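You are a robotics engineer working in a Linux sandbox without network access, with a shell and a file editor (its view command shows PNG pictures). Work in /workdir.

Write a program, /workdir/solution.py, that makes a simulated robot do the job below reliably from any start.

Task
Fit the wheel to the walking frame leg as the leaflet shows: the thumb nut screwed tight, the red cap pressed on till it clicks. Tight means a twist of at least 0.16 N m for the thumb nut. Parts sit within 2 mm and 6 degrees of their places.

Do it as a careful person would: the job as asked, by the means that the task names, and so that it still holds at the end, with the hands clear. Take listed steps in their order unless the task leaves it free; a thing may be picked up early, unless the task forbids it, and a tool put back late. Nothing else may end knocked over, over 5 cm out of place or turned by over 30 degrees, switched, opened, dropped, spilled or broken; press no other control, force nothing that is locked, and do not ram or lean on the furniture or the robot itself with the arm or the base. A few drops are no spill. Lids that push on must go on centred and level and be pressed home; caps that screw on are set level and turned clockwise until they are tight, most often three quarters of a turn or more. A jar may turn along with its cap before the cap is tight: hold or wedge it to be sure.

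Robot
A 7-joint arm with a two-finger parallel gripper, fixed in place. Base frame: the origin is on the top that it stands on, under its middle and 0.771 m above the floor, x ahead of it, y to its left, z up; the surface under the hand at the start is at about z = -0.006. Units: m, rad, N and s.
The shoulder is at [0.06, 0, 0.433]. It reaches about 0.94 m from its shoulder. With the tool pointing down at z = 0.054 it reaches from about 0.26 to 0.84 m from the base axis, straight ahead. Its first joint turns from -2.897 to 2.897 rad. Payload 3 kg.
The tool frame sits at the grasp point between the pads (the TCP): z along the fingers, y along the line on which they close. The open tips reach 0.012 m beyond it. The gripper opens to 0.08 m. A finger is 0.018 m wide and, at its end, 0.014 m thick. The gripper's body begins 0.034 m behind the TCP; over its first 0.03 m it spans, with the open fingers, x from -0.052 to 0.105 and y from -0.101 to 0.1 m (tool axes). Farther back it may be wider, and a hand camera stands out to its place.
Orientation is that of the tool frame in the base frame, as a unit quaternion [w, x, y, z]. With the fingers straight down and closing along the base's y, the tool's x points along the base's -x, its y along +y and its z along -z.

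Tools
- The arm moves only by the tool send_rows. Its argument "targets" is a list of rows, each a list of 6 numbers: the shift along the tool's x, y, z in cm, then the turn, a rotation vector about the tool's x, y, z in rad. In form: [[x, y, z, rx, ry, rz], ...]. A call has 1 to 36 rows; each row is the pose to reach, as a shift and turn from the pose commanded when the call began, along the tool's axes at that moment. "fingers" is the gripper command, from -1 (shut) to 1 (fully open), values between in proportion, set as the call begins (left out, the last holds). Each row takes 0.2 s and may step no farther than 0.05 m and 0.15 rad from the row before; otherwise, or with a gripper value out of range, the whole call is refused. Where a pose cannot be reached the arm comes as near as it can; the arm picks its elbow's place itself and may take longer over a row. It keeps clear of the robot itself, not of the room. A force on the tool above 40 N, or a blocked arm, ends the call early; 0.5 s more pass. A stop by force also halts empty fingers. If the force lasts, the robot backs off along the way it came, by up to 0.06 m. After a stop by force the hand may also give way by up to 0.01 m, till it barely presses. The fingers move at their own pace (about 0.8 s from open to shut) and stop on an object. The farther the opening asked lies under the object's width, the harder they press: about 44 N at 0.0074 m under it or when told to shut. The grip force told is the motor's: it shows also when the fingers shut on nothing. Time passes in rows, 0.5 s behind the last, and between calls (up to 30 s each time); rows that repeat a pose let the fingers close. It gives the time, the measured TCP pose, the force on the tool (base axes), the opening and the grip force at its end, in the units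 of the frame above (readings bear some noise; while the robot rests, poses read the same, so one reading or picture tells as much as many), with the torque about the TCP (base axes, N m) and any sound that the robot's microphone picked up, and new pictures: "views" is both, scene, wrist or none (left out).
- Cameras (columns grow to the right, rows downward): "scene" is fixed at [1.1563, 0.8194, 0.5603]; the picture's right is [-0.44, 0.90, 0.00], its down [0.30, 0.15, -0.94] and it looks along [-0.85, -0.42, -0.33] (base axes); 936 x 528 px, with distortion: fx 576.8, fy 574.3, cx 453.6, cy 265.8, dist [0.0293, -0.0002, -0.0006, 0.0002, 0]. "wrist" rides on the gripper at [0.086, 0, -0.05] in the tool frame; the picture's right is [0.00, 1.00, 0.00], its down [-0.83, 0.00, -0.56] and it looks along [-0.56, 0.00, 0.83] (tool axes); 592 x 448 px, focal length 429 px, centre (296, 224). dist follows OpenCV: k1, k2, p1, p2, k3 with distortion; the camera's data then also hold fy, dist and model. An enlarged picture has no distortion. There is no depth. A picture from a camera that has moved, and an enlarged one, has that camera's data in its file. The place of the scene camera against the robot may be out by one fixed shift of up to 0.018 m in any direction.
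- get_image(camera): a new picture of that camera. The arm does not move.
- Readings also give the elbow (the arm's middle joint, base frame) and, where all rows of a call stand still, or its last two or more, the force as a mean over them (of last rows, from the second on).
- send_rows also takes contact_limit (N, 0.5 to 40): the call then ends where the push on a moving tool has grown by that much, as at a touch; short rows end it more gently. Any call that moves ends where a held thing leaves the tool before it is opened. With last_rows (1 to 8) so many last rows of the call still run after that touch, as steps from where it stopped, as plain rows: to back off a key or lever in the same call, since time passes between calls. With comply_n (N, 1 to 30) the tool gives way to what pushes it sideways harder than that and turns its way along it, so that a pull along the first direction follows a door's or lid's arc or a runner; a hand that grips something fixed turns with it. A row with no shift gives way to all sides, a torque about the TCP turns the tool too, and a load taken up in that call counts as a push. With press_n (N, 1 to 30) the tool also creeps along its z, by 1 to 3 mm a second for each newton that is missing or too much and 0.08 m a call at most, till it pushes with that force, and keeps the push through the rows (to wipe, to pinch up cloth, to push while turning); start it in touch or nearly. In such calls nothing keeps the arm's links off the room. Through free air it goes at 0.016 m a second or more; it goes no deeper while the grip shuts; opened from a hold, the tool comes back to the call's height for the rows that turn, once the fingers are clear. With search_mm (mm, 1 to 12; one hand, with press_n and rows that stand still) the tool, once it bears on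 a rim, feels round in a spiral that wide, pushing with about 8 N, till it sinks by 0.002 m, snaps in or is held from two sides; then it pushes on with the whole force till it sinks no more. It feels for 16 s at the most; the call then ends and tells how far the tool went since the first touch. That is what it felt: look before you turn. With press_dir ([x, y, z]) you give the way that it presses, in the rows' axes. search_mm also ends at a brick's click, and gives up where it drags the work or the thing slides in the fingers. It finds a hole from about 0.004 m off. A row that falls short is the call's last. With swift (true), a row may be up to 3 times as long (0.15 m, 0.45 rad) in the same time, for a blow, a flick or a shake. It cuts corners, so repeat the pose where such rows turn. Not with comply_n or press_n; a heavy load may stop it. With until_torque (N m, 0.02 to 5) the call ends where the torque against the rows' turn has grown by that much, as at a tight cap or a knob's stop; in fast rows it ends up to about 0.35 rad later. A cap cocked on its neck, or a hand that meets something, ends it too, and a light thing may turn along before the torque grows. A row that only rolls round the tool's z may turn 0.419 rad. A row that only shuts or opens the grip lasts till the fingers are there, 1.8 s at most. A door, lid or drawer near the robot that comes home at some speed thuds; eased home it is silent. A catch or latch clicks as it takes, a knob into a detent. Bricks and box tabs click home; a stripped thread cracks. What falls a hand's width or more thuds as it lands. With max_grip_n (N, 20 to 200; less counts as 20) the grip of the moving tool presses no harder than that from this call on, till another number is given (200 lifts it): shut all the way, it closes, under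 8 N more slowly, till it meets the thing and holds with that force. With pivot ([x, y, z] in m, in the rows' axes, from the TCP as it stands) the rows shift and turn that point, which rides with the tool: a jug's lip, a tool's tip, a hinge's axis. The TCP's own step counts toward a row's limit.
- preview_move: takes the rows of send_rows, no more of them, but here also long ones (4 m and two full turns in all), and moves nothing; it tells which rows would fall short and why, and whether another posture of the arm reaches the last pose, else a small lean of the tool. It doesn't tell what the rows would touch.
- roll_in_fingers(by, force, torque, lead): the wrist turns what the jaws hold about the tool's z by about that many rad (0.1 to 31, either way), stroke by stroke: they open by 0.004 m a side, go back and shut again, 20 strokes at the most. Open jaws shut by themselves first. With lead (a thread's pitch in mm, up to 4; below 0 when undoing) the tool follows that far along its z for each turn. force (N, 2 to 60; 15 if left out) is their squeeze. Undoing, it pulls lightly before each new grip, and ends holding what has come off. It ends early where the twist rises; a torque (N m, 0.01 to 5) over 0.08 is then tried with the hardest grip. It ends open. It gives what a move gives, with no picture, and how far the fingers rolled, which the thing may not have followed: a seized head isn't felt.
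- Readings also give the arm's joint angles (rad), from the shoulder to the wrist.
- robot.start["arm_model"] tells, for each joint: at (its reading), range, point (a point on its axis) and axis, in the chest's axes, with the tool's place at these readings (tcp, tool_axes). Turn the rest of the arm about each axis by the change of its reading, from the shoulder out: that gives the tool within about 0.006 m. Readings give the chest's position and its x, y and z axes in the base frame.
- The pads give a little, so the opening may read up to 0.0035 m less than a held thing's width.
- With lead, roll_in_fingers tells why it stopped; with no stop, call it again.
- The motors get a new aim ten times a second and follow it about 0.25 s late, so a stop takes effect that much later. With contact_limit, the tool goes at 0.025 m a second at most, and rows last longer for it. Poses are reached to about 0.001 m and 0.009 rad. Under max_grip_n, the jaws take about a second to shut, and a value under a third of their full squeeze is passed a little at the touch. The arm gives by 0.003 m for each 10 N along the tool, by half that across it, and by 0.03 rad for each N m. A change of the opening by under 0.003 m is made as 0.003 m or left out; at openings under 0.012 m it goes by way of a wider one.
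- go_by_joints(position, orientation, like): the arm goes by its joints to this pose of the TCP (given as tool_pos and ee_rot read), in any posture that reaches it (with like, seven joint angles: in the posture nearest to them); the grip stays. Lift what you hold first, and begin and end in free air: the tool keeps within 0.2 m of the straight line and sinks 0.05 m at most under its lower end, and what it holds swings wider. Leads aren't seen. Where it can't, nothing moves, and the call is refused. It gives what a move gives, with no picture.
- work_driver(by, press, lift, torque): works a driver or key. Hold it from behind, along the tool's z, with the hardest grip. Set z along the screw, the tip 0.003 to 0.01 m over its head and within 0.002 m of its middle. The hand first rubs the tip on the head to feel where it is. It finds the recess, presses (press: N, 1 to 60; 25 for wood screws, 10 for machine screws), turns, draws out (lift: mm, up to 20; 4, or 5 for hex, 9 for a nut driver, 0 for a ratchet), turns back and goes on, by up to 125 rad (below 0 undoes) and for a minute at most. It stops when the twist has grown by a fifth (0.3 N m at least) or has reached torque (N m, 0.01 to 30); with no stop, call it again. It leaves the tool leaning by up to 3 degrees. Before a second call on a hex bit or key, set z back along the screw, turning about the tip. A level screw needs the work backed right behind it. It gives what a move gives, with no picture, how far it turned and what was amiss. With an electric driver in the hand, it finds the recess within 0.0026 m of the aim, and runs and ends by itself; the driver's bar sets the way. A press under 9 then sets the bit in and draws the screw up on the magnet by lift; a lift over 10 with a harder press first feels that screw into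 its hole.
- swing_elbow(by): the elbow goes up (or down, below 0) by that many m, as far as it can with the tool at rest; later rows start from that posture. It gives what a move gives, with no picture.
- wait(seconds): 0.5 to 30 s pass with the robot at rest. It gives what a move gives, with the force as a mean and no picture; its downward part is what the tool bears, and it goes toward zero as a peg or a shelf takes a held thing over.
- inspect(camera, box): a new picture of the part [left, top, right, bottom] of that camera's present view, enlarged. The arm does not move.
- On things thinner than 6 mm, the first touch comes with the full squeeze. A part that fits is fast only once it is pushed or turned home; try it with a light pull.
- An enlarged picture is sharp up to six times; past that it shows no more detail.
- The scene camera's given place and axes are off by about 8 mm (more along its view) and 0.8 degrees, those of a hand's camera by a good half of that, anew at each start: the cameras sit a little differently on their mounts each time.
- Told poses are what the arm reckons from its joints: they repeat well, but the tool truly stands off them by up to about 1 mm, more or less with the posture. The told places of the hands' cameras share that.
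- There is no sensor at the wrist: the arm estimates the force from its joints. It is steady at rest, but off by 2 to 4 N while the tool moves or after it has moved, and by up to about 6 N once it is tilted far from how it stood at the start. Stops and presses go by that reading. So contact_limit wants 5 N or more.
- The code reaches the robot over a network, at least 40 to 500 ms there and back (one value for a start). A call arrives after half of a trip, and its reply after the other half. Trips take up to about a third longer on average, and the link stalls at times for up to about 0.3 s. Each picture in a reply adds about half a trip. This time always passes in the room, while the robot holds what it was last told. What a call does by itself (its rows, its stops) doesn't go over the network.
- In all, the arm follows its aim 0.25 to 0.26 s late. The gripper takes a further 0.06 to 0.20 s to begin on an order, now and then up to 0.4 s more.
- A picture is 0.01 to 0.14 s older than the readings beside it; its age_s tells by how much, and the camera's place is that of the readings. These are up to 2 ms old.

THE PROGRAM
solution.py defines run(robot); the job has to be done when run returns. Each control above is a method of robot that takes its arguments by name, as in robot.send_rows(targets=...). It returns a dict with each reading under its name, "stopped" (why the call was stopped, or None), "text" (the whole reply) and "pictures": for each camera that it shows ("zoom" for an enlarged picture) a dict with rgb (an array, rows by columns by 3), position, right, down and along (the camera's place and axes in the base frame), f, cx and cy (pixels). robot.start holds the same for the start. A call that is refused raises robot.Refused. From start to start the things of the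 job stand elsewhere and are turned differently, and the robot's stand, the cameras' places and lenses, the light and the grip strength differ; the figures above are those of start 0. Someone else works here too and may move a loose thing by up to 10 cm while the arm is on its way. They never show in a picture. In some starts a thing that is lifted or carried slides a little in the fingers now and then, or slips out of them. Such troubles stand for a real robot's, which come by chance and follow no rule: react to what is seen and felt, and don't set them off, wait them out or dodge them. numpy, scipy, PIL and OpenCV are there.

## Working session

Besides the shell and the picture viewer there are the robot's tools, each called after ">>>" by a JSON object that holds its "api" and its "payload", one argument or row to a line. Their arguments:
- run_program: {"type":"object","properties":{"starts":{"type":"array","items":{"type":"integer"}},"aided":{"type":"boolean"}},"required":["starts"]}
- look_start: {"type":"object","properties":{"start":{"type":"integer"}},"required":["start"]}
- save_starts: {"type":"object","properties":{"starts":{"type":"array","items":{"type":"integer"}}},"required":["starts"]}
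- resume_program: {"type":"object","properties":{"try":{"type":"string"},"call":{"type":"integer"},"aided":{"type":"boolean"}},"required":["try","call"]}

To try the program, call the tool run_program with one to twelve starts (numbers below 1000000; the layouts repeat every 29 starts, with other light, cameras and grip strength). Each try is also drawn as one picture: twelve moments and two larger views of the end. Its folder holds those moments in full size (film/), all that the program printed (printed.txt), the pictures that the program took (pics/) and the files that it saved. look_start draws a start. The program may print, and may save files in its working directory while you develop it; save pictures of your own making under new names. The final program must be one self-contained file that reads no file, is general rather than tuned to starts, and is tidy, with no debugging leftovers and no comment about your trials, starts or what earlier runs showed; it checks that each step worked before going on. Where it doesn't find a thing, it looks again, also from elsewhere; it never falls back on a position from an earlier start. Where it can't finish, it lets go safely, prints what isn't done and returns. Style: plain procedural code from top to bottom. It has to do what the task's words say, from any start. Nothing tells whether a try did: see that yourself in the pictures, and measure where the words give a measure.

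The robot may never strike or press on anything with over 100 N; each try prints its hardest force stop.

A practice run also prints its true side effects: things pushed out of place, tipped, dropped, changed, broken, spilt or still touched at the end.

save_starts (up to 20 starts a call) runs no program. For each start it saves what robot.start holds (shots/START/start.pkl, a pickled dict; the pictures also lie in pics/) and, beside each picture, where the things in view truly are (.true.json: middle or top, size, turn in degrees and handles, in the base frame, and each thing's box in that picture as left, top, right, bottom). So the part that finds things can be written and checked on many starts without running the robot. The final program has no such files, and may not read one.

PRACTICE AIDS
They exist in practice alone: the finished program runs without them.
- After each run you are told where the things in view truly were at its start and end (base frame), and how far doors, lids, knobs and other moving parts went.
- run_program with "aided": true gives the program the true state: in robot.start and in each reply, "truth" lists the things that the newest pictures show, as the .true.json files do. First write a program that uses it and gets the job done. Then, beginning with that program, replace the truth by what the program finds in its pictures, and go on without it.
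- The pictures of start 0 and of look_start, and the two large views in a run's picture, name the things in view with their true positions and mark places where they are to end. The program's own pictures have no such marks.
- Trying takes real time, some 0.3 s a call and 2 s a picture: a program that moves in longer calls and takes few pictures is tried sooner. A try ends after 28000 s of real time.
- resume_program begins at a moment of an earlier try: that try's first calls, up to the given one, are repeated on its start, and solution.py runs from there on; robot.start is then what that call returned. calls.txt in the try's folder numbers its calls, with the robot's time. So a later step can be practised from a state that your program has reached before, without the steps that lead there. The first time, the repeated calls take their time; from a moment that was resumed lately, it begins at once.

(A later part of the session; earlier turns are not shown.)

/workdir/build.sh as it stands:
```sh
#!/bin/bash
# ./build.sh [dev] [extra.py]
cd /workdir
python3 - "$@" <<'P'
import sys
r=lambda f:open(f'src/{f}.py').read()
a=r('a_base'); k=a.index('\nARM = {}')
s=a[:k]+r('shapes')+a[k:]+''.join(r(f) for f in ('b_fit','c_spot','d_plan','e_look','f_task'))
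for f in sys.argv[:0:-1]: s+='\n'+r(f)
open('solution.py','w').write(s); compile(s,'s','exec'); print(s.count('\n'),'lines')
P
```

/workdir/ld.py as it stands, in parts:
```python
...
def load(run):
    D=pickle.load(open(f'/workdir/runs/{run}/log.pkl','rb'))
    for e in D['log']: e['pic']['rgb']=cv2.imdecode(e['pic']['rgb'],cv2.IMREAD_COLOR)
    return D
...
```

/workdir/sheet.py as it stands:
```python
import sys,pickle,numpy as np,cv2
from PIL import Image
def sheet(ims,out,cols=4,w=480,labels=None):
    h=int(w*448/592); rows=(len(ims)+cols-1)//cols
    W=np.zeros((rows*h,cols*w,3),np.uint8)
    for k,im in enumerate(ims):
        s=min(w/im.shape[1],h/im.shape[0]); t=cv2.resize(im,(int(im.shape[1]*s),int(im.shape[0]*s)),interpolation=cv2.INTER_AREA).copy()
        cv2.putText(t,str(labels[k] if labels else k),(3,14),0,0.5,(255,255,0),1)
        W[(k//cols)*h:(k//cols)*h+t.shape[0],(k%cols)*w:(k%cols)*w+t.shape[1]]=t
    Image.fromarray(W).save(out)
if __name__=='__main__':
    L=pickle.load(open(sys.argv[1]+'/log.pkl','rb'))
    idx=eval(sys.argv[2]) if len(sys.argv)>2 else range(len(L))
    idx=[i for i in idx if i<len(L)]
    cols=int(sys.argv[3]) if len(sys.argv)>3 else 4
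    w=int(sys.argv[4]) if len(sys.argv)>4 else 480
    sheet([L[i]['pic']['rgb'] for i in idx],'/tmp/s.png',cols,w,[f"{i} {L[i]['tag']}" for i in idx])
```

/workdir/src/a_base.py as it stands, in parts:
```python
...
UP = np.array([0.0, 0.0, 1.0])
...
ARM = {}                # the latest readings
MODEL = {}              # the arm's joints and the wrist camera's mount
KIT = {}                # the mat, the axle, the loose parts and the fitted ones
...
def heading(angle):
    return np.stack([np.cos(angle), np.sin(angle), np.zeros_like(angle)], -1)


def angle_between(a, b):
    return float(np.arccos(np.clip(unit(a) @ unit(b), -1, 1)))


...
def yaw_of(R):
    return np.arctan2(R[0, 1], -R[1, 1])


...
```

```bash
cd /workdir && cat src/e_look.py src/f_task.py src/dev.py
```

```text
# ------------------------------------------------------------------ looking

TILTS = [np.zeros(3)] + [heading(k * np.pi / 4) * tilt for tilt in (0.17, 0.33) for k in range(8)]


def fit_lying(view, kind, p, window):
    """Fits a part that lies on the counter near p."""
    guess = body(kind, p)
    depths = np.arange(-1, 2) * 0.02 if KIT["calibrated"] else np.arange(-3, 4) * 0.03
    prior = guess, np.array([window, window, 0.005 if KIT["calibrated"] else 0.03]), 0.25
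    part = best_fit(view, variants(view, guess, depths, TILTS), window, prior)
    return {**part, "view": view} if part["support"] > GOOD_FIT else None


def missing(kind):
    return KIT["to_fit"].count(kind) - [part["kind"] for part in KIT["loose"]].count(kind)


def taken(point):
    return any(np.linalg.norm((part["p"] - point)[:2]) < size(part["kind"], "radius") + 0.006 for part in KIT["loose"])


def go_and_see(robot, point, distance, yaw):
    """Holds the wrist camera over a point, as steeply as the arm's reach allows."""
    for extra in (0, 0.6, -0.6):
        for lean in (0.6, 0.45, 0.75, 0.3, 0.15, 0.0):
            R = hand(yaw + extra, lean)
            p = seeing(point, R, distance)
            if posture(p, R) is not None and posture(lifted(p), R) is not None:
                if travel(robot, p, R):
                    return True
                break
    return False


def scan(robot, keen):
    """Takes a picture, and a closer one of each spot in it that may be a part not yet found."""
    view = wide_picture(robot)
    for kind in [kind for kind in MARKS if missing(kind) > 0]:
        spotted = [point for score, point in spots(view, kind) if keen or score > 2 * MARKS[kind][-1]]
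        for point in [point for point in spotted if not taken(point)][:4 if keen else 2]:
            if missing(kind) > 0 and not taken(point):
                close = close_picture(robot, point, size(kind, "radius") + 0.016)
                part = fit_lying(close, kind, point - UP * size(kind, "height") * 0.3, 0.008)
                if part and not taken(part["p"]):
                    KIT["loose"].append(part)
    return view


def toward_robot():
    return np.arctan2(-KIT["mat_axes"][1, 0], -KIT["mat_axes"][0, 0])


def search(robot, places=()):
    """Looks for the missing parts: at these places first, then along the mat and beside it."""
    stops = [(place, 0.3, turned) for place in places for turned in (0, -1.6, 1.6)]
    stops += [(from_mat(along, across), distance, turned)
              for across, distance, turned in ((0, 0.36, 0), (-0.1, 0.33, 0.5), (0.1, 0.4, -0.5))
              for along in (-0.18, 0.02, 0.24)]
    for point, distance, turned in stops:
        if not any(missing(kind) > 0 for kind in KIT["to_fit"]):
            return
        if go_and_see(robot, point, distance, toward_robot() + turned):
            scan(robot, True)
    lost = sorted({kind for kind in KIT["to_fit"] if missing(kind) > 0})
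    if lost:
        raise Trouble("not found: " + ", ".join(lost))


def survey(robot):
    """Finds the mat with the scene camera, then the parts with the wrist camera. Returns its pictures."""
    scene = robot.start["pictures"]["scene"]
    move(robot, ARM["p"] + UP * max(0.34 - ARM["p"][2], 0.01))
    for angle in (0.8, -1.6, 0.8, 0.0):
        if find_mat([as_view(scene)], np.zeros(3), 1.0, 0.0):
            break
        move(robot, turn(UP * angle) @ ARM["p"], turn(UP * angle) @ ARM["R"])
        scene = robot.get_image(camera="scene")["pictures"]["scene"]
    else:
        raise Trouble("the mat was not found")
    views = [scan(robot, False) for along in (0.0, -0.2, 0.24)
             if go_and_see(robot, from_mat(along, 0), 0.39, toward_robot())]
    find_mat(views, KIT["mat_middle"], 0.5, KIT["mat_z"])
    search(robot)
    return views


def fit_axle(view, guess, window, height_spread):
    depths = np.arange(-5, 6) * 0.03 if height_spread > 0.003 else [0]
    prior = guess, np.array([window, window, height_spread]), 0.01
    return best_fit(view, variants(view, guess, depths, TILTS[:1]), window, prior)


def find_axle(robot, views):
    """The axle stands on the leg's black end block. Returns pictures of its tip from three sides."""
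    blocks = sorted([(score, point, view) for view in views for score, point in spots(view, "axle")
                     if np.all(np.abs(on_mat(point)[:2]) < KIT["mat_half"] - 0.02) and not taken(point)],
                    key=lambda block: -block[0])
    for _, point, wide in blocks[:5]:
        axle, sightings = body("axle", point + UP * 0.08), []
        for turned in (0.9, 0.0, -0.9, -1.8, 1.8):
            R = hand(toward_robot() + turned)
            if len(sightings) < 3 and travel(robot, seeing(axle["p"], R, 0.15), R):
                view = close_picture(robot, axle["p"], 0.03)
                fit = fit_axle(view, axle, 0.018, 0.02)
                if fit["support"] > GOOD_FIT:
                    axle = body("axle", fit["p"])
                    sightings.append((view, fit))
                elif not sightings and turned == 0.0:
                    break
        if len(sightings) == 3:
            sides = point + np.outer([1, -1], KIT["mat_axes"][:, 0])[:, None] * np.arange(0.04, 0.14, 0.004)[:, None]
            greens = (laid_out(wide, sides)[0] @ [-1, 1, 0]).mean(1)
            KIT.update(axle=axle, leg_axes=KIT["mat_axes"] @ turn(UP * np.pi * (greens[0] < greens[1])))
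            return sightings
    raise Trouble("the axle was not found")


def carried_over(view, thing):
    """Puts a picture right by the present calibration, and with it a body that was fitted to it."""
    p, R = view["p"], view["R"]
    view.update(corrected(*view["told"], MODEL["fix"]))
    local = (thing["p"] - p) @ R * KIT["scale"] / thing["scale"]
    return {**thing, "p": view["p"] + view["R"] @ local, "R": view["R"] @ R.T @ thing["R"], "scale": KIT["scale"]}


def calibrate_on(robot, part):
    """Sees one part from six poses. Only the camera's true mount and the kit's true scale fit them all."""
    toward = bearing_of(part["p"])[0] + np.pi
    points = obstacles(KIT["loose"])
    views, matches = [], []
    for turned, lean, offset in ((1.5, 0.0, (0, 0, 90)), (1.5, 0.3, (40, 80, 160)), (0.0, 0.45, (-10, 0, 90)),
                                 (0.0, -0.15, (30, -70, 150)), (-1.5, 0.0, (0, 0, 90)), (-1.5, 0.3, (40, -30, 110))):
        options = []
        for more_turn, more_lean, back in lattice([-0.4, 0, 0.4], [-0.3, -0.15, 0, 0.15], [0, 20, 40]):
            R = hand(toward + turned + more_turn, lean + more_lean)
            p = part["p"] - R @ (np.array(offset) + UP * back) * MM
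            options.append((abs(more_turn) + 2 * abs(more_lean) + back / 40, way_out(p, UP, 0.01), R))
        plan = cheapest(options, FULL_OPENING, np.vstack([points, points + UP * 0.015]))
        if plan and travel(robot, plan["p"], plan["R"]):
            view = close_picture(robot, part["p"], size(part["kind"], "radius") + 0.018)
            fit = fit_lying(view, part["kind"], part["p"], 0.018)
            if fit:
                part = {**fit, "R": swing(UP, fit["R"][:, 2])}
                views.append(view)
                matches.append(match(view, refine([view], part, (part, 0.01, 0.3)), 0.3))
    if len(views) < 5:
        return False
    prior = body(part["kind"], part["p"]), 0.03, 0.3
    for reach in (6.0, 1.0, 0.6, 0.4):
        part = solve(matches, part, prior, reach / 2, calibrate=True)
        for view in views:
            view.update(corrected(*view["told"], MODEL["fix"]))
        matches = [match(view, part, min(reach, 1.0)) for view in views]
    fits = [refine([view], part, (part, 0.003, 0.3)) for view in views]
    misses = [np.linalg.norm(np.cross(fit["p"] - part["p"], unit(part["p"] - view["p"]))) for view, fit in zip(views, fits)]
    if max(misses) < 0.6 * MM and min(fit["support"] for fit in fits) > 0.45:
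        return True
    MODEL["fix"], KIT["scale"] = np.zeros(6), 1.0
    return False


def measure_kit(robot):
    """Finds everything, calibrates the wrist camera, and puts all the places right by it."""
    views = survey(robot)
    sightings = find_axle(robot, views)
    KIT["mat_z"] = KIT["axle"]["p"][2] - size("axle", "height")
    targets = [part for kind in ("washer", "cap", "spacer", "bearing") for part in KIT["loose"] if part["kind"] == kind]
    if not any(calibrate_on(robot, part) for part in targets):
        raise Trouble("the wrist camera could not be calibrated")
    tips = [carried_over(view, fit) for view, fit in sightings]
    guess = body("axle", np.median([tip["p"] for tip in tips], 0))
    matches = [match(view, tip, 0.3) for (view, _), tip in zip(sightings, tips)]
    KIT["axle"] = body("axle", solve(matches, guess, (guess, 0.01, 0.005), 2.0)["p"])
    KIT.update(calibrated=True, mat_z=KIT["axle"]["p"][2] - size("axle", "height"))
    KIT["loose"] = [carried_over(part["view"], part) for part in KIT["loose"]]
    for view in views:
        view.update(corrected(*view["told"], MODEL["fix"]))
    find_mat(views, KIT["mat_middle"], 0.5, KIT["mat_z"])


def look_at_axle(robot, R, row=None):
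    """Measures anew where the axle's tip is, since the leg has some play in its jig."""
    for distance, turned in ((0.14, 0.0), (0.15, 0.5), (0.13, -0.5), (0.14, 1.2)):
        axes = turn(UP * turned) @ R
        p = seeing(KIT["axle"]["p"], axes, distance, row)
        if travel(robot, p, axes):
            view = close_picture(robot, KIT["axle"]["p"] - UP * 0.005, 0.016)
            fit = fit_axle(view, KIT["axle"], 0.006 + 0.01 * abs(turned), 0.2 * MM)
            if fit["support"] > 0.45:
                KIT["axle"]["p"][:2] = fit["p"][:2]
                return True
        elif KIT["held"] and not holding():
            return False
    raise Trouble("the axle's tip was not seen")


def height_on_axle(robot, kind, seat):
    """How far over its seat a part is seen on the axle, or None if it isn't there."""
    for turned in (0.0, 1.0, -1.0):
        look_at_axle(robot, hand(yaw_of(ARM["R"]) + turned))
        middle = on_axle(seat / 2)
        view = close_picture(robot, middle, size(kind, "radius") + 0.006 - seat * 0.3 * MM)
        guesses = [guess for height in np.arange(seat - 2, 10, 2.0)
                   for guess in variants(view, body(kind, on_axle(height)), [0], TILTS[:1])]
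        fit = best_fit(view, guesses, 1.5 * MM, (body(kind, middle), np.array([0.5 * MM, 0.5 * MM, 0.1]), 0.03))
        if fit["support"] > 0.45 and np.linalg.norm((fit["p"] - middle)[:2]) < 0.004:
            return fit["p"][2] - on_axle(seat)[2]
    return None


def holding():
    return KIT["held"] is not None and ARM["width"] > 0.75 * (open_for(KIT["held"]["kind"]) - 0.01)


def look_in_hand(robot):
    """Measures how the part sits in the fingers. False if it isn't seen there."""
    kind, p, R = KIT["held"]["kind"], ARM["p"], ARM["R"]
    guess = body(kind, p + R @ KIT["held"]["p"], R @ KIT["held"]["R"])
    view = close_picture(robot, guess["p"], size(kind, "radius") + 0.006)
    for spread in (1, 3):
        turns = [R[:, 1] * angle for angle in np.arange(-2 * spread, 2 * spread + 1) * 0.13]
        guesses = variants(view, guess, np.arange(-spread, spread + 1) * 0.025, turns)
        fit = best_fit(view, guesses, 0.004 * spread, (guess, 0.004 * spread, 0.3 * spread))
        if fit["support"] > GOOD_FIT:
            break
    if fit["support"] < 0.45:
        return False
    KIT["held"] = body(kind, (fit["p"] - p) @ R, R.T @ fit["R"])
    return True


# ----------------------------------------------------------------- handling

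def other_than(part):
    return [other for other in KIT["loose"] if other is not part]


def lost(robot, place):
    """A part is not where it was: finds it again."""
    KIT["held"] = None
    set_jaws(robot, FULL_OPENING)
    search(robot, [place * [1, 1, 0] + UP * KIT["mat_z"]])


def reach_for(robot, part, avoid):
    """Brings the open hand up to a part and looks at it there. Returns the part as seen and the grasp."""
    for looks in range(4):
        plan = plan_grasp(part, other_than(part) + KIT["fitted"], avoid)
        if plan is None:
            raise Trouble(f"the hand finds no room to take the {part['kind']}")
        near = np.linalg.norm(plan["ready"] - ARM["p"]) < 0.012 and np.trace(plan["R"].T @ ARM["R"]) > 2.9
        if not (move(robot, plan["ready"], plan["R"], rest=1) if near else travel(robot, plan["ready"], plan["R"])):
            avoid.append(plan["R"])
            continue
        if near and looks:
            return part, plan
        view = close_picture(robot, part["p"], size(part["kind"], "radius") + 0.012)
        seen = fit_lying(view, part["kind"], part["p"], 0.012)
        KIT["loose"] = other_than(part) + ([seen] if seen else [])
        if seen is None:
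            lost(robot, part["p"])
            avoid.append(plan["R"])
            break
        part = seen
    return part, None


def pick(robot, part, avoid):
    """One try at taking a part. True if it hangs in the fingers and has been measured there."""
    kind = part["kind"]
    set_jaws(robot, open_for(kind))
    part, plan = reach_for(robot, part, avoid)
    if plan is None:
        return False
    if not feel(robot, plan["p"], 7, plan["R"]) and np.linalg.norm(plan["p"] - ARM["p"]) > 1.5 * MM:
        avoid.append(plan["R"])
        move(robot, plan["ready"])
        return False
    set_jaws(robot, 0)
    KIT["loose"] = other_than(part)
    KIT["held"] = body(kind, (part["p"] - ARM["p"]) @ ARM["R"], ARM["R"].T @ part["R"])
    move(robot, ARM["p"] + part["R"][:, 2] * 0.006, step=0.003)
    move(robot, plan["ready"] + UP * 0.004, step=0.015)
    if holding() and look_in_hand(robot):
        return True
    avoid.append(plan["R"])
    if holding():
        feel(robot, plan["p"] + UP * MM, 7)
        set_jaws(robot, open_for(kind))
        move(robot, plan["ready"])
    lost(robot, part["p"])
    return False


def put_down(robot):
    """Stands the held part on an open place of the mat."""
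    kind = KIT["held"]["kind"]
    points = obstacles(KIT["loose"] + KIT["fitted"])
    for place in free_places(ARM["p"])[:12]:
        plan = plan_upright(place + UP * size(kind, "height") / 2, points)
        arrived = plan is not None and travel(robot, plan["ready"], plan["R"])
        if not holding():
            return lost(robot, ARM["p"])
        if arrived:
            look_in_hand(robot)
            p, R = upright(ARM["R"], place + UP * size(kind, "height") / 2)
            feel(robot, p - UP * 0.002, 5, R)
            KIT["loose"].append(body(kind, place + UP * size(kind, "height") / 2))
            set_jaws(robot, open_for(kind))
            KIT["held"] = None
            move(robot, ARM["p"] + UP * 0.04, step=0.015)
            return None
    raise Trouble(f"there is no free place for the {kind}")


def grasp_cost(part, fitted):
    plan = plan_grasp(part, other_than(part) + fitted)
    return plan["cost"] if plan else np.inf


def clear_way_for_wheel(robot, seat):
    """Moves the parts that the fitted wheel would cover, or keep the hand from."""
    wheel, avoid = body("wheel", on_axle(seat)), []
    for _ in range(12):
        covered = [part for part in KIT["loose"] if part["kind"] != "wheel"
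                   and grasp_cost(part, [wheel]) > min(grasp_cost(part, []), 3) + 0.6]
        if not covered:
            return
        if pick(robot, covered[0], avoid):
            put_down(robot)
            avoid = []
    raise Trouble("parts still lie where the wheel would cover them")


# ----------------------------------------------------------------- assembly

def hover(robot, avoid):
    """Brings the held part, upright, to just over the axle's tip. False if that did not work."""
    kind = KIT["held"]["kind"]
    plan = plan_upright(KIT["axle"]["p"] - UP * 0.03, around_axle(), avoid)
    if plan is None or not look_at_axle(robot, plan["R"], 65 if kind == "wheel" else None):
        return False
    avoid.append(plan["R"])
    for _ in range(4):
        p, R = upright(ARM["R"], KIT["axle"]["p"] + UP * (size(kind, "height") / 2 + 0.005))
        if np.linalg.norm(p - ARM["p"]) < 1.5 * MM and np.linalg.norm(rotvec(ARM["R"].T @ R)) < 0.04:
            settle(robot, p, R)
            return True
        move(robot, p + UP * 0.004 * (ARM["p"][2] > p[2] + 0.01), R, step=0.015)
        settle(robot, p, R)
        if not (holding() and look_in_hand(robot)):
            break
    return False


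def slide_on(robot, seat, early):
    """Slides the held part down the axle as far as the hand can follow. True if it is on."""
    kind, tip, start = KIT["held"]["kind"], KIT["axle"]["p"], ARM["p"]
    p, R = upright(ARM["R"], on_axle(seat + early))
    p[2] += max(0, (p - tip) @ R[:, 2] - PALM + 0.005) / -R[2, 2]

    def depth():
        return tip[2] - (ARM["p"] + ARM["R"] @ KIT["held"]["p"])[2] + size(kind, "height") / 2

    if not feel(robot, p, 6, R) and holding() and kind != "nut" and depth() > (12 if kind == "wheel" else 1.3) * MM:
        feel(robot, p, 30, R)
    if holding() and depth() < min(size(kind, "height") * 0.8, 0.005 if kind == "cap" else 1):
        move(robot, start + UP * 0.005, step=0.005)
        return False
    return True


def withdraw(robot):
    """Draws the hand straight up, off the axle."""
    move(robot, ARM["p"] + UP * max(KIT["axle"]["p"][2] + 0.035 - ARM["p"][2], 0.01), step=0.015)


def put_on_axle(robot, kind, seat, early):
    """One try at threading the held part. It ends on the axle or, failing that, loose on the counter."""
    avoid = []
    for _ in range(3):
        if hover(robot, avoid) and slide_on(robot, seat, early):
            set_jaws(robot, open_for(kind))
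            KIT["held"] = None
            withdraw(robot)
            return True
        if not holding():
            lost(robot, ARM["p"])
            return False
    put_down(robot)
    return False


def press_home(robot, kind, seat, over, force):
    """Pushes a part down the axle with the fingertips. Far down, the hand leans so that its palm passes the tip."""
    top = seat + SHAPES[kind]["height"] / 2
    lean = 0.82 if top < -38 else 0.0
    opening = {"wheel": 0.026, "cap": 0.0}.get(kind, 2 * size("axle", "radius") + 0.004)
    plan = plan_touch(on_axle(top), lean, opening)
    set_jaws(robot, opening)
    look_at_axle(robot, plan["R"])
    R = plan["R"]
    seated = on_axle(top) - R @ lowest_edge(lean)
    ready = seated + UP * (max(-top * KIT["scale"] * MM, over) + 0.01)
    move(robot, ready, R, step=0.015)
    settle(robot, ready, R)
    if feel(robot, seated + UP * (over + 0.002), 8, R):
        feel(robot, seated - UP * 0.003, force, R)
    move(robot, ready, R, step=0.015)


def carried_twist(robot):
    """Twists the nut on, and returns the torque that falls away when the fingers let it go."""
    set_jaws(robot, 0)
    read(robot.send_rows(targets=[[0, 0, 0, 0, 0, 0.01 * k] for k in range(1, 31)], until_torque=0.28))
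    read(robot.wait(seconds=0.5))
    loaded = ARM["twist"]
    set_jaws(robot, open_for("nut"))
    read(robot.wait(seconds=0.5))
    return abs(loaded - ARM["twist"])


def screw_down(robot, seat, over):
    """One round of turning the nut clockwise. True if it ends tight."""
    set_jaws(robot, open_for("nut") + 0.004)
    R = hand(bearing_of(KIT["axle"]["p"])[0] + np.pi - MODEL["range"][6].mean())
    look_at_axle(robot, R)
    p = on_axle(seat - 1) + UP * (over + TIP)
    move(robot, p + UP * 0.03, R, step=0.015)
    settle(robot, p + UP * 0.03, R)
    tight = False
    if feel(robot, p, 7, R):
        for _ in range(2):
            read(robot.roll_in_fingers(by=31, lead=1.5, torque=0.3))
            if ARM["stopped"]:
                tight = "torque asked for" in ARM["text"] and carried_twist(robot) > 0.2
                break
    withdraw(robot)
    return tight


def drive_home(robot, kind, seat):
    """Sees a threaded part to its seat. False if it turns out not to be on the axle."""
    tight = False
    for attempt in range(5):
        over = height_on_axle(robot, kind, seat)
        if over is None:
            return False
        fast = {"nut": tight, "cap": "snap" in ARM["heard"] or "click" in ARM["heard"]}.get(kind, True)
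        if fast and over < (1.8 if kind in ("nut", "cap") else 0.9) * MM:
            KIT["fitted"].append(body(kind, on_axle(seat) + UP * over))
            return True
        if kind == "nut":
            tight = screw_down(robot, seat, over)
        else:
            press_home(robot, kind, seat, over, 36 if attempt else 30)
    raise Trouble(f"the {kind} is on the axle but not home")


def fit_part(robot, kind, seat, early):
    avoid = []
    for _ in range(10):
        if kind == "wheel":
            clear_way_for_wheel(robot, seat)
        part = min((part for part in KIT["loose"] if part["kind"] == kind),
                   key=lambda part: np.linalg.norm(part["p"] - KIT["axle"]["p"]))
        if not pick(robot, part, avoid):
            continue
        ARM["heard"] = ""
        if kind in ("bearing", "cap") and angle_between(KIT["held"]["R"][:, 2], -UP) > 0.25:
            put_down(robot)
        elif put_on_axle(robot, kind, seat, early):
            if drive_home(robot, kind, seat):
                return
            lost(robot, KIT["axle"]["p"])
        avoid = []
    raise Trouble(f"the {kind} did not get onto the axle")


def let_go(robot):
    """Puts down whatever is held and lifts the open hand clear."""
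    try:
        if holding():
            put_down(robot)
    except Trouble:
        feel(robot, ARM["p"] * [1, 1, 0] + UP * KIT["mat_z"], 5)
    set_jaws(robot, max(ARM["width"] + 0.01, 0.03))
    move(robot, ARM["p"] + UP * max(KIT["mat_z"] + 0.22 - ARM["p"][2], 0.01), step=0.02)


def run(robot):
    wake(robot)
    KIT.clear()
    KIT.update(scale=1.0, mat_z=0.0, calibrated=False, held=None, loose=[], fitted=[],
               to_fit=[kind for kind, _, _ in STEPS])
    try:
        measure_kit(robot)
        for kind, seat, early in STEPS:
            fit_part(robot, kind, seat, early)
            KIT["to_fit"].remove(kind)
        print("Done: the wheel is fitted, the nut is tight and the cap has clicked on.")
    except (Trouble, robot.Refused) as trouble:
        print(f"Not done: {trouble}. Still to fit: {', '.join(KIT['to_fit'])}.")
    let_go(robot)


# ---- development logger
import pickle as _pk, time as _tm, os as _os, traceback as _tb
np.set_printoptions(precision=4, suppress=True, linewidth=200)
_OUT = open('out.txt', 'w'); _LOG = []; _TAG = ['']; _TRUTH = {}
def say(*a): print(*a, file=_OUT, flush=True)
class Spy:
    def __init__(s, r): s.r = r; s.start = r.start; s.Refused = r.Refused; s.n = 0; s.t0 = _tm.time()
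    def __getattr__(s, name):
        def f(**kw):
            s.n += 1
            r = getattr(s.r, name)(**kw)
            import sys
            fr = sys._getframe(1); st = []
            while fr and fr.f_code.co_name != 'run' and len(st) < 8: st.append(fr.f_code.co_name); fr = fr.f_back
            who = '<'.join(st[:4])
            if 'truth' in r: _TRUTH['now'] = r['truth']
            if 'tool_pos' in r:
                skip = ('clock','tool_pos','ee_rot','contact_force','moment','grip_width','gripper_force','joint angles','elbow','chest','joints allow','mean force')
                extra = [l[:110] for l in r['text'].split('\n') if not l.startswith(skip)]
                o = {k: (round(v, 3) if isinstance(v, float) else v) for k, v in kw.items() if k not in ('targets', 'position', 'orientation', 'like')}
                say(f"  #{s.n} {name[:6]} {who} t={r['clock']} real={_tm.time()-s.t0:.0f}", r['tool_pos'], 'F', r['contact_force'], 'Mz', r['moment'][2], 'q', np.round(r['joint angles'], 2).tolist(), 'w', r['grip_width'], o, ' / '.join(extra))
            for cam, pic in r.get('pictures', {}).items():
                ok, enc = cv2.imencode('.png', pic['rgb'])
                _LOG.append(dict(n=s.n, tag=_TAG[0] or who, cam=kw.get('camera'), pic={**pic, 'rgb': enc}, p=ARM['p'].copy(), R=ARM['R'].copy(), width=ARM['width'], truth=r.get('truth'), fix=MODEL['fix'].copy()))
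                say(f"  #{s.n} picture {len(_LOG)-1} {who}")
            return r
        return f
_run = run
def run(robot):
    try:
        _run(Spy(robot))
    except BaseException:
        say(_tb.format_exc()); raise
    finally:
        _pk.dump(dict(log=_LOG, model=MODEL, kit={k: v for k, v in KIT.items()}, truth=robot.start.get('truth')), open('log.pkl', 'wb'))
```

```bash
cd /workdir && cat off.py ld.py t_plan.py; ls runs; python3 -c "
import json
d=json.load(open('shots/1/pics/000_scene.true.json')) if __import__('os').path.exists('shots/1/pics/000_scene.true.json') else None
print(json.dumps(d)[:3000])
"; ls shots/1 shots/1/*
```

```text
# offline harness
import sys,pickle
for f in ('a_base','shapes','b_fit')+tuple(globals().get('EXTRA',())): exec(compile(open(f'/workdir/src/{f}.py').read(),f,'exec'),globals())
ARM.update(p=np.zeros(3),R=np.eye(3),width=0.08)
from ld import load
from sheet import sheet
np.set_printoptions(precision=3,suppress=True,linewidth=200)
NAMES={'axle spacer':'spacer','ball bearing':'bearing','frame wheel':'wheel','thick washer':'washer','thumb nut':'nut','axle cap':'cap'}
def V(e):
    v=as_view(e['pic']); v['tool']=(e['p'],e['R'],e.get('width',e.get('grip'))); return v
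def draw(view,*things):
    im=view['rgb'].copy()
    for t in things:
        _,px,n=outline(view,t)
        for p in px: cv2.circle(im,tuple((p*16).round().astype(int)),14,(255,255,0) if t['kind'] not in('washer',) else (255,0,255),-1,cv2.LINE_AA,4)
    return im
def truths(T):
    out=[]
    for t in T:
        if t['centre'] not in [o['centre'] for o in out]: out.append(t)
    return out
def tilt(t): return np.degrees(angle_between(t['R'][:,2],UP))
def setfix(v):
    p,R=v['told']; MODEL['fix']=np.r_[R.T@(v['p']-p),rotvec(R.T@v['R'])]
import pickle,cv2,numpy as np,sys
from sheet import sheet
def load(run):
    D=pickle.load(open(f'/workdir/runs/{run}/log.pkl','rb'))
    for e in D['log']: e['pic']['rgb']=cv2.imdecode(e['pic']['rgb'],cv2.IMREAD_COLOR)
    return D
if __name__=='__main__':
    L=load(sys.argv[1])['log']
    idx=eval(sys.argv[2]) if len(sys.argv)>2 else range(len(L))
    idx=[i for i in idx if i<len(L)]
    sheet([L[i]['pic']['rgb'] for i in idx],'/tmp/s.png',int(sys.argv[3]) if len(sys.argv)>3 else 6,int(sys.argv[4]) if len(sys.argv)>4 else 320,[f"{i} {L[i]['tag'][:30]}" for i in idx])
EXTRA=('c_spot','d_plan')
exec(open('off.py').read())
import time,json
MODEL.update(load('010_start0')['model']); MODEL['fix']=np.zeros(6)
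for s in range(20):
    T=truths(json.load(open(f'shots/{s}/pics/000_scene.true.json'))['things']+json.load(open(f'shots/{s}/pics/000_wrist.true.json'))['things'])
    leg=[t for t in T if t['name']=='walking frame leg'][0]; k=KIT['scale']=leg['size'][0]/.3
    a=np.radians(leg['yaw']); u=heading(a); w=np.cross(UP,u); ax=np.array(leg['centre'])+u*(leg['size'][0]/2-leg['size'][1]/2); ax[2]=leg['foot_top_z'][1]
    A=np.column_stack([u,w,UP]); KIT.update(axle=body('axle',ax),leg_axes=A,mat_axes=A,mat_middle=(ax-w*0.032*k)*[1,1,0],mat_half=np.array([.315,.105])*k,mat_z=leg['foot_top_z'][0],fitted=[])
    ARM.update(p=ax+UP*.06,R=hand(a+np.pi)); P=[]
    for t in T:
        if t['name'] in NAMES:
            m=on_mat(np.array(t['centre'])); d=w*np.sign(m[1]) if abs(m[0])<0.28 else u*np.sign(m[0])
            P.append(body(NAMES[t['name']],t['centre'],turn(np.cross(UP,d)*np.radians(t['tilt']))))
    KIT['loose']=P; out=''; t0=time.time(); wh=body('wheel',on_axle(-49.3))
    for p in P:
        o=[q for q in P if q is not p]; g=plan_grasp(p,o)
        out+=f" {p['kind'][:3]} r{bearing_of(p['p'])[1]:.2f}:"+(f"{g['cost']:.1f}/{np.degrees(np.arcsin(g['R'][:,0]@p['R'][:,2])):.0f}" if g else 'NONE')
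        if p['kind'] not in('spacer','wheel'):
            h=plan_grasp(p,[q for q in o if q['kind'] not in('wheel','spacer')]+[wh])
            if not h or h['cost']>g['cost']+0.6: out+='[stage]'
    pt=plan_touch(on_axle(-60),0.82,0.0135)
    print(s,out,'push',round(np.degrees((yaw_of(pt['R'])-a)%(2*np.pi))),round(pt['cost'],1),'free',len(free_places(ax)),round(time.time()-t0))
002_start0
004_start1
005_start1
006_start1
007_start1
008_start1
009_start1
010_start0
010_start11
010_start13
010_start15
{"time_s": 0.0, "things": [{"name": "walking frame leg", "centre": [0.394, 0.029, 0.05], "size": [0.304, 0.039, 0.109], "yaw": -4.0, "tilt": 0, "foot_top_z": [-0.004, 0.105], "box": [424, 326, 482, 395]}, {"name": "axle spacer", "centre": [0.496, -0.094, 0.001], "size": [0.019, 0.019, 0.012], "yaw": -55.0, "tilt": 0, "foot_top_z": [-0.004, 0.007], "box": [395, 384, 407, 395]}, {"name": "ball bearing", "centre": [0.341, -0.082, -0.001], "size": [0.025, 0.025, 0.008], "yaw": 161.0, "tilt": 0, "foot_top_z": [-0.004, 0.003], "box": [380, 355, 393, 363]}, {"name": "frame wheel", "centre": [0.782, -0.003, 0.013], "size": [0.121, 0.121, 0.035], "yaw": 8.0, "tilt": 0, "foot_top_z": [-0.004, 0.03], "box": [478, 427, 569, 486]}, {"name": "ball bearing", "centre": [0.287, -0.06, -0.001], "size": [0.025, 0.025, 0.008], "yaw": -4.0, "tilt": 0, "foot_top_z": [-0.004, 0.003], "box": [385, 345, 397, 353]}, {"name": "thick washer", "centre": [0.615, -0.09, 0.005], "size": [0.023, 0.023, 0.004], "yaw": -4.0, "tilt": 0, "foot_top_z": [0.003, 0.007], "box": [417, 412, 431, 421]}, {"name": "thumb nut", "centre": [0.614, -0.001, 0.003], "size": [0.033, 0.033, 0.015], "yaw": 162.0, "tilt": 0, "foot_top_z": [-0.004, 0.011], "box": [467, 400, 487, 418]}, {"name": "axle cap", "centre": [0.674, -0.122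, 0.003], "size": [0.019, 0.019, 0.015], "yaw": 122.0, "tilt": 0, "foot_top_z": [-0.004, 0.01], "box": [408, 432, 422, 446]}, {"name": "crusher lever", "centre": [0.567, 0.204, 0.136], "handles": [[0.58, 0.203, 0.231]], "moves": "turns", "axis": [-0.08, -1.0, 0.0], "pivot": [0.549, 0.206, 0.047], "now": 80.0, "shut_open": [0.0, 80.0], "box": [563, 249, 591, 360]}, {"name": "right hearing aid", "centre": [0.48, 0.281, 0.001], "size": [0.03, 0.047, 0.014], "yaw": -4.0, "tilt": 0, "foot_top_z": [-0.006, 0.008], "box": [587, 356, 594, 362]}, {"name": "hearing aid dish", "centre": [0.457, 0.283, -0.001], "size": [0.1, 0.07, 0.014], "yaw": -4.0, "tilt": 0, "foot_top_z": [-0.008, 0.006], "box": [554, 346, 605, 369]}, {"name": "rechargeable battery", "centre": [0.573, 0.364, 0.017], "size": [0.014, 0.013, 0.05], "yaw": 86.0, "tilt": 0, "foot_top_z": [-0.008, 0.042], "box": [646, 350, 656, 378]}, {"name": "tablet crusher", "centre": [0.641, 0.199, 0.025], "size": [0.075, 0.21, 0.066], "yaw": 86.0, "tilt": 0, "foot_top_z": [-0.008, 0.058], "box": [550, 347, 645, 432]}, {"name": "hearing aid dryer start button", "centre": [0.542, 0.434, 0.05], "handles": [[0.542, 0.434, 0.053]], "moves": "slides", "axis": [0.0, 0.0, -1.0], "now": -0.0, "shut_open": [0.0, 0.003], "box": [667, 335, 676, 339]}, {"name": "rechargeable battery", "centre": [0.603, 0.362, 0.017], "size": [0.014, 0.013, 0.05], "yaw": 86.0, "tilt": 0, "foot_top_z": [-0.008, 0.042], "box": [656, 356, 666, 384]}, {"name": "hearing aid dryer lid", "centre": [0.513, 0.496, 0.053], "handles": [[0.494, 0.445, 0.057]], "moves": "turns", "axis": [-1.0, 0.08, 0.0], "pivot": [0.517, 0.539, 0.048], "now": -0.0, "shut_open": [0.0, 105.0], "b
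shots/1/start.pkl

shots/1:
pics
start.pkl

shots/1/pics:
000_scene.json
000_scene.png
000_scene.true.json
000_wrist.json
000_wrist.png
000_wrist.true.json
```

View /workdir/start0/pics/000_scene.png

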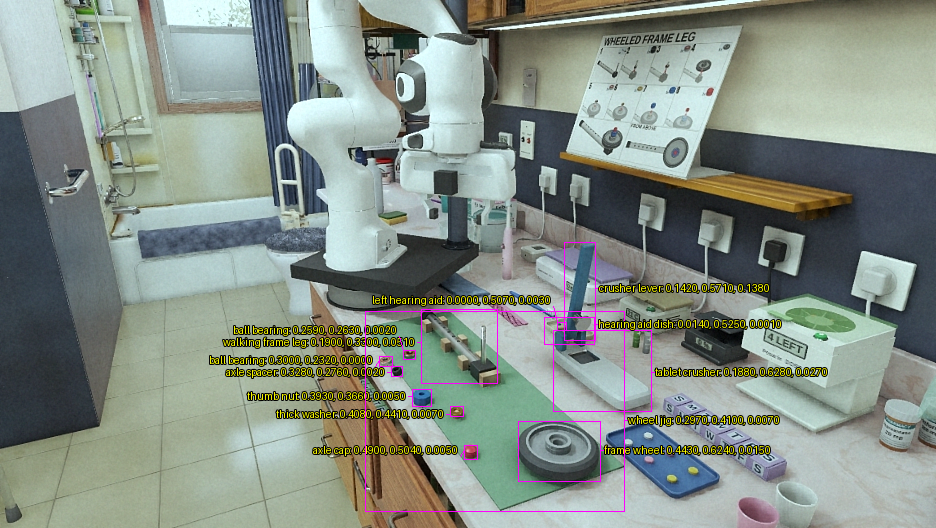

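```bash
cd /workdir && cat > src/dev.py <<'E'


# ---- development logger
import pickle as _pk, time as _tm, os as _os, traceback as _tb, sys as _sys
np.set_printoptions(precision=4, suppress=True, linewidth=200)
_OUT = open('out.txt', 'w'); _LOG = []; _TAG = ['']; _TRUTH = {}
_NAMES = {'axle spacer':'spacer','ball bearing':'bearing','frame wheel':'wheel','thick washer':'washer','thumb nut':'nut','axle cap':'cap'}
def say(*a): print(*a, file=_OUT, flush=True)
def _who(k=2, n=4):
    fr = _sys._getframe(k); st = []
    while fr and fr.f_code.co_name != 'run' and len(st) < 12:
        if fr.f_code.co_name not in ('g', '<genexpr>', '<listcomp>'): st.append(fr.f_code.co_name)
        fr = fr.f_back
    return '<'.join(st[:n])
def _true(kind, p):
    T = _TRUTH.get('now') or []
    if kind == 'axle':
        c = []
        for t in T:
            if t['name'] == 'walking frame leg':
                u = heading(np.radians(t['yaw'])); a = np.array(t['centre']) + u * (t['size'][0] / 2 - t['size'][1] / 2); a[2] = t['foot_top_z'][1]; c.append((a, t))
    else:
        c = [(np.array(t['centre']), t) for t in T if _NAMES.get(t['name']) == kind]
    if not c: return ''
    a, t = min(c, key=lambda e: np.linalg.norm(e[0] - p))
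    return f"err {np.round((p - a) * 1000, 1).tolist()} truetilt {t['tilt']}"
class Spy:
    def __init__(s, r): s.r = r; s.start = r.start; s.Refused = r.Refused; s.n = 0; s.t0 = _tm.time()
    def __getattr__(s, name):
        def f(**kw):
            s.n += 1
            r = getattr(s.r, name)(**kw)
            who = _who()
            if 'truth' in r and r.get('pictures'): _TRUTH['now'] = r['truth']
            if 'tool_pos' in r:
                skip = ('clock','tool_pos','ee_rot','contact_force','moment','grip_width','gripper_force','joint angles','elbow','chest','joints allow','mean force')
                extra = [l[:110] for l in r['text'].split('\n') if not l.startswith(skip)]
                o = {k: (round(v, 3) if isinstance(v, float) else v) for k, v in kw.items() if k not in ('targets', 'position', 'orientation', 'like')}
                say(f"  #{s.n} {name[:6]} {who} t={r['clock']} real={_tm.time()-s.t0:.0f}", r['tool_pos'], 'F', r['contact_force'], 'Mz', r['moment'][2], 'q', np.round(r['joint angles'], 2).tolist(), 'w', r['grip_width'], o, ' / '.join(extra))
            for cam, pic in r.get('pictures', {}).items():
                ok, enc = cv2.imencode('.jpg' if _JPG else '.png', pic['rgb'], [cv2.IMWRITE_JPEG_QUALITY, 97, cv2.IMWRITE_JPEG_SAMPLING_FACTOR, cv2.IMWRITE_JPEG_SAMPLING_FACTOR_444] if _JPG else [])
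                _LOG.append(dict(n=s.n, tag=_TAG[0] or _who(3), cam=kw.get('camera'), pic={**pic, 'rgb': enc}, p=ARM['p'].copy(), R=ARM['R'].copy(), width=ARM['width'], truth=r.get('truth'), fix=MODEL['fix'].copy(), fits=[]))
                say(f"  #{s.n} picture {len(_LOG)-1} {who}")
            return r
        return f
_JPG = False
_best_fit = best_fit
def best_fit(view, guesses, window, prior):
    t0 = _tm.process_time()
    fit = _best_fit(view, guesses, window, prior)
    if _LOG: _LOG[-1]['fits'].append(dict(fit=dict(fit), guesses=guesses, window=window, prior=prior, scale=KIT['scale']))
    say(f"FIT pic {len(_LOG)-1} {_who(2, 3)} {fit['kind']} sup {fit['support']:.2f} p {fit['p']} tilt {np.degrees(angle_between(fit['R'][:, 2], UP)):.1f} d {np.round((fit['p'] - prior[0]['p']) * 1000, 1).tolist()} {_true(fit['kind'], fit['p'])} cpu {_tm.process_time()-t0:.1f}")
    return fit
def _show(v):
    if isinstance(v, dict) and 'kind' in v: return f"<{v['kind']} {v['p']}>"
    if isinstance(v, dict) and 'cost' in v: return f"<plan cost {v['cost']:.2f} p {v['p']} yaw {np.degrees(yaw_of(v['R'])):.0f} lean {np.degrees(np.arcsin(v['R'][2, 0])):.0f}>"
    if isinstance(v, tuple): return ' '.join(_show(x) for x in v)
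    if isinstance(v, (str, bool, type(None), np.bool_)): return str(v)
    if isinstance(v, (int, float)): return f'{v:.4g}'
    return '.'
def _trace(name):
    f = globals()[name]
    def g(*a, **k):
        say(f">> {name}", *[_show(x) for x in a[1:]])
        r = f(*a, **k)
        say(f"<< {name} = {_show(r)}")
        if name == 'look_in_hand' and r: say('   held', KIT['held']['p'] * 1000, 'axis', KIT['held']['R'][:, 2])
        if name in ('calibrate_on', 'measure_kit'): say('   fix', MODEL['fix'] * 1000, 'scale', KIT['scale'])
        if name == 'measure_kit':
            _TRUTH['now'] = _TRUTH.get('start')
            for t in KIT['loose'] + [KIT['axle']]: say('   part', t['kind'], t['p'], _true(t['kind'], t['p']))
            say('   mat', KIT['mat_middle'], KIT['mat_half'], KIT['mat_z'])
        return r
    globals()[name] = g
for _n in TRACED if 'TRACED' in globals() else ('survey', 'search', 'find_axle', 'calibrate_on', 'measure_kit', 'height_on_axle', 'look_in_hand', 'lost', 'reach_for', 'pick', 'put_down', 'clear_way_for_wheel', 'hover', 'slide_on', 'put_on_axle', 'press_home', 'carried_twist', 'screw_down', 'drive_home', 'fit_part', 'let_go'):
    if _n in globals(): _trace(_n)
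_run = run
def run(robot):
    try:
        _TRUTH['start'] = robot.start.get('truth')
        _run(Spy(robot))
    except BaseException:
        say(_tb.format_exc()); raise
    finally:
        _pk.dump(dict(log=_LOG, model=MODEL, kit={k: v for k, v in KIT.items() if k not in ('loose',)}, truth=robot.start.get('truth')), open('log.pkl', 'wb'))
E
./build.sh dev; df -h /workdir | tail -1; du -sh runs
```

```text
1353 lines
/dev/vda        252G  2.2G   79G   3% /
272M	runs
```

>>> {"api": "run_program", "payload": {
  "starts": [0,1],
  "aided": true
}}

```text
start 0: the program ran to its end; ended at 387 s after 299 calls; force stops 0; side effects: none; picture: runs/011_start0/film.png
truly, at the start (base frame, m): walking frame leg middle [0.19, 0.33, 0.051], turned 51.0 degrees; axle spacer middle [0.328, 0.276, 0.002], turned 38.0 degrees; ball bearing middle [0.259, 0.263, 0.002], turned -92.0 degrees; frame wheel middle [0.443, 0.624, 0.015], turned -35.0 degrees; ball bearing middle [0.3, 0.232, 0.0], turned 43.0 degrees; thick washer middle [0.408, 0.441, 0.007], turned 51.0 degrees; thumb nut middle [0.393, 0.366, 0.005], turned 123.0 degrees; axle cap middle [0.49, 0.504, 0.005], turned -29.0 degrees; crusher lever middle [0.142, 0.571, 0.138], turned to 80.0 degrees (shut 0.0, open 80.0); wheel jig middle [0.297, 0.41, 0.007], turned 51.0 degrees; tablet crusher middle [0.188, 0.628, 0.027], turned 141.0 degrees; left hearing aid middle [0.0, 0.507, 0.003], turned 51.0 degrees; hearing aid dish middle [0.014, 0.525, 0.001], turned 51.0 degrees
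truly, at the end (base frame, m): walking frame leg middle [0.19, 0.331, 0.051], turned 51.0 degrees; axle spacer middle [0.272, 0.431, 0.032], turned 125.0 degrees; ball bearing middle [0.272, 0.431, 0.045], turned -76.0 degrees; frame wheel middle [0.443, 0.624, 0.015], turned -35.0 degrees; ball bearing middle [0.3, 0.232, 0.0], turned 43.0 degrees; thick washer middle [0.408, 0.441, 0.007], turned 51.0 degrees; thumb nut middle [0.393, 0.366, 0.005], turned 123.0 degrees; axle cap middle [0.49, 0.504, 0.005], turned -29.0 degrees; crusher lever middle [0.142, 0.571, 0.138], turned to 80.0 degrees (shut 0.0, open 80.0); wheel jig middle [0.297, 0.41, 0.007], turned 51.0 degrees; tablet crusher middle [0.188, 0.628, 0.027], turned 141.0 degrees; hearing aid dish middle [0.014, 0.525, 0.001], turned 51.0 degrees; left hearing aid middle [0.0, 0.507, 0.003], turned 51.0 degrees; tablet middle [0.361, 0.713, 0.001], turned 141.0 degrees; tablet middle [0.33, 0.738, 0.001], turned 141.0 degrees; comb middle [-0.033, 0.357, -0.003], turned 49.0 degrees
truly, parts that move: crusher lever turns from 0 (shut) to 80 (open) degrees: 80 at the start, 80 to 80 on the way, 80 at the end; sunday lid turns from 0 (shut) to 115 (open) degrees: -0 at the start, -0 to -0 on the way, -0 at the end; top hearing drawer slides from 0 (shut) to 380 (open) mm: 47 at the start, 47 to 47 on the way, 47 at the end; top tablet drawer slides from 0 (shut) to 380 (open) mm: 59.3 at the start, 59.3 to 59.3 on the way, 59.3 at the end; saturday lid turns from 0 (shut) to 115 (open) degrees: -0 at the start, -0 to -0 on the way, -0 at the end; friday lid turns from 0 (shut) to 115 (open) degrees: -0 at the start, -0 to -0 on the way, -0 at the end; thursday lid turns from 0 (shut) to 115 (open) degrees: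 -0 at the start, -0 to -0 on the way, -0 at the end; wednesday lid turns from 0 (shut) to 115 (open) degrees: -0 at the start, -0 to -0 on the way, -0 at the end
Not done: the bearing is on the axle but not home. Still to fit: bearing, wheel, bearing, washer, nut, cap.

start 1: the program ran to its end; ended at 383 s after 287 calls; force stops 0; side effects: none; picture: runs/011_start1/film.png
truly, at the start (base frame, m): walking frame leg middle [0.394, 0.029, 0.05], turned -4.0 degrees; axle spacer middle [0.496, -0.094, 0.001], turned -55.0 degrees; ball bearing middle [0.341, -0.082, -0.001], turned 161.0 degrees; frame wheel middle [0.782, -0.003, 0.013], turned 8.0 degrees; ball bearing middle [0.287, -0.06, -0.001], turned -4.0 degrees; thick washer middle [0.615, -0.09, 0.005], turned -4.0 degrees; thumb nut middle [0.614, -0.001, 0.003], turned 162.0 degrees; axle cap middle [0.674, -0.122, 0.003], turned 122.0 degrees; crusher lever middle [0.567, 0.204, 0.136], turned to 80.0 degrees (shut 0.0, open 80.0); right hearing aid middle [0.48, 0.281, 0.001], turned -4.0 degrees; hearing aid dish middle [0.457, 0.283, -0.001], turned -4.0 degrees; rechargeable battery middle [0.573, 0.364, 0.017], turned 86.0 degrees; tablet crusher middle [0.641, 0.199, 0.025], turned 86.0 degrees; hearing aid dryer start button middle [0.542, 0.434, 0.05], slid to -0.0 (shut 0.0, open 0.003); rechargeable battery middle [0.603, 0.362, 0.017], turned 86.0 degrees; hearing aid dryer lid middle [0.513, 0.496, 0.053], turned to -0.0 degrees (shut 0.0, open 105.0)
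truly, at the end (base frame, m): walking frame leg middle [0.394, 0.029, 0.05], turned -4.0 degrees; axle spacer middle [0.526, 0.018, 0.03], turned -11.0 degrees; ball bearing middle [0.526, 0.018, 0.042], turned -141.0 degrees; frame wheel middle [0.782, -0.003, 0.013], turned 8.0 degrees; ball bearing middle [0.287, -0.06, -0.001], turned -4.0 degrees; thick washer middle [0.615, -0.09, 0.005], turned -4.0 degrees; thumb nut middle [0.614, -0.001, 0.003], turned 162.0 degrees; axle cap middle [0.674, -0.122, 0.003], turned 122.0 degrees; crusher lever middle [0.567, 0.204, 0.136], turned to 80.0 degrees (shut 0.0, open 80.0); wheel jig middle [0.524, -0.015, 0.005], turned -4.0 degrees; tablet crusher middle [0.641, 0.199, 0.025], turned 86.0 degrees; right hearing aid middle [0.48, 0.281, 0.001], turned -4.0 degrees; hearing aid dish middle [0.457, 0.283, -0.001], turned -4.0 degrees; tablet middle [0.809, 0.105, -0.002], turned 86.0 degrees; tablet middle [0.812, 0.145, -0.002], turned 86.0 degrees; comb middle [0.292, 0.226, -0.006], turned -6.0 degrees
truly, parts that move: crusher lever turns from 0 (shut) to 80 (open) degrees: 80 at the start, 80 to 80 on the way, 80 at the end; hearing aid dryer start button slides from 0 (shut) to 3 (open) mm: -0 at the start, -0 to -0 on the way, -0 at the end; hearing aid dryer lid turns from 0 (shut) to 105 (open) degrees: -0 at the start, -0 to -0 on the way, -0 at the end; top tablet drawer slides from 0 (shut) to 380 (open) mm: 28.5 at the start, 28.5 to 28.5 on the way, 28.5 at the end; top hearing drawer slides from 0 (shut) to 380 (open) mm: 47 at the start, 47 to 47 on the way, 47 at the end
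Not done: the bearing is on the axle but not home. Still to fit: bearing, wheel, bearing, washer, nut, cap.
```

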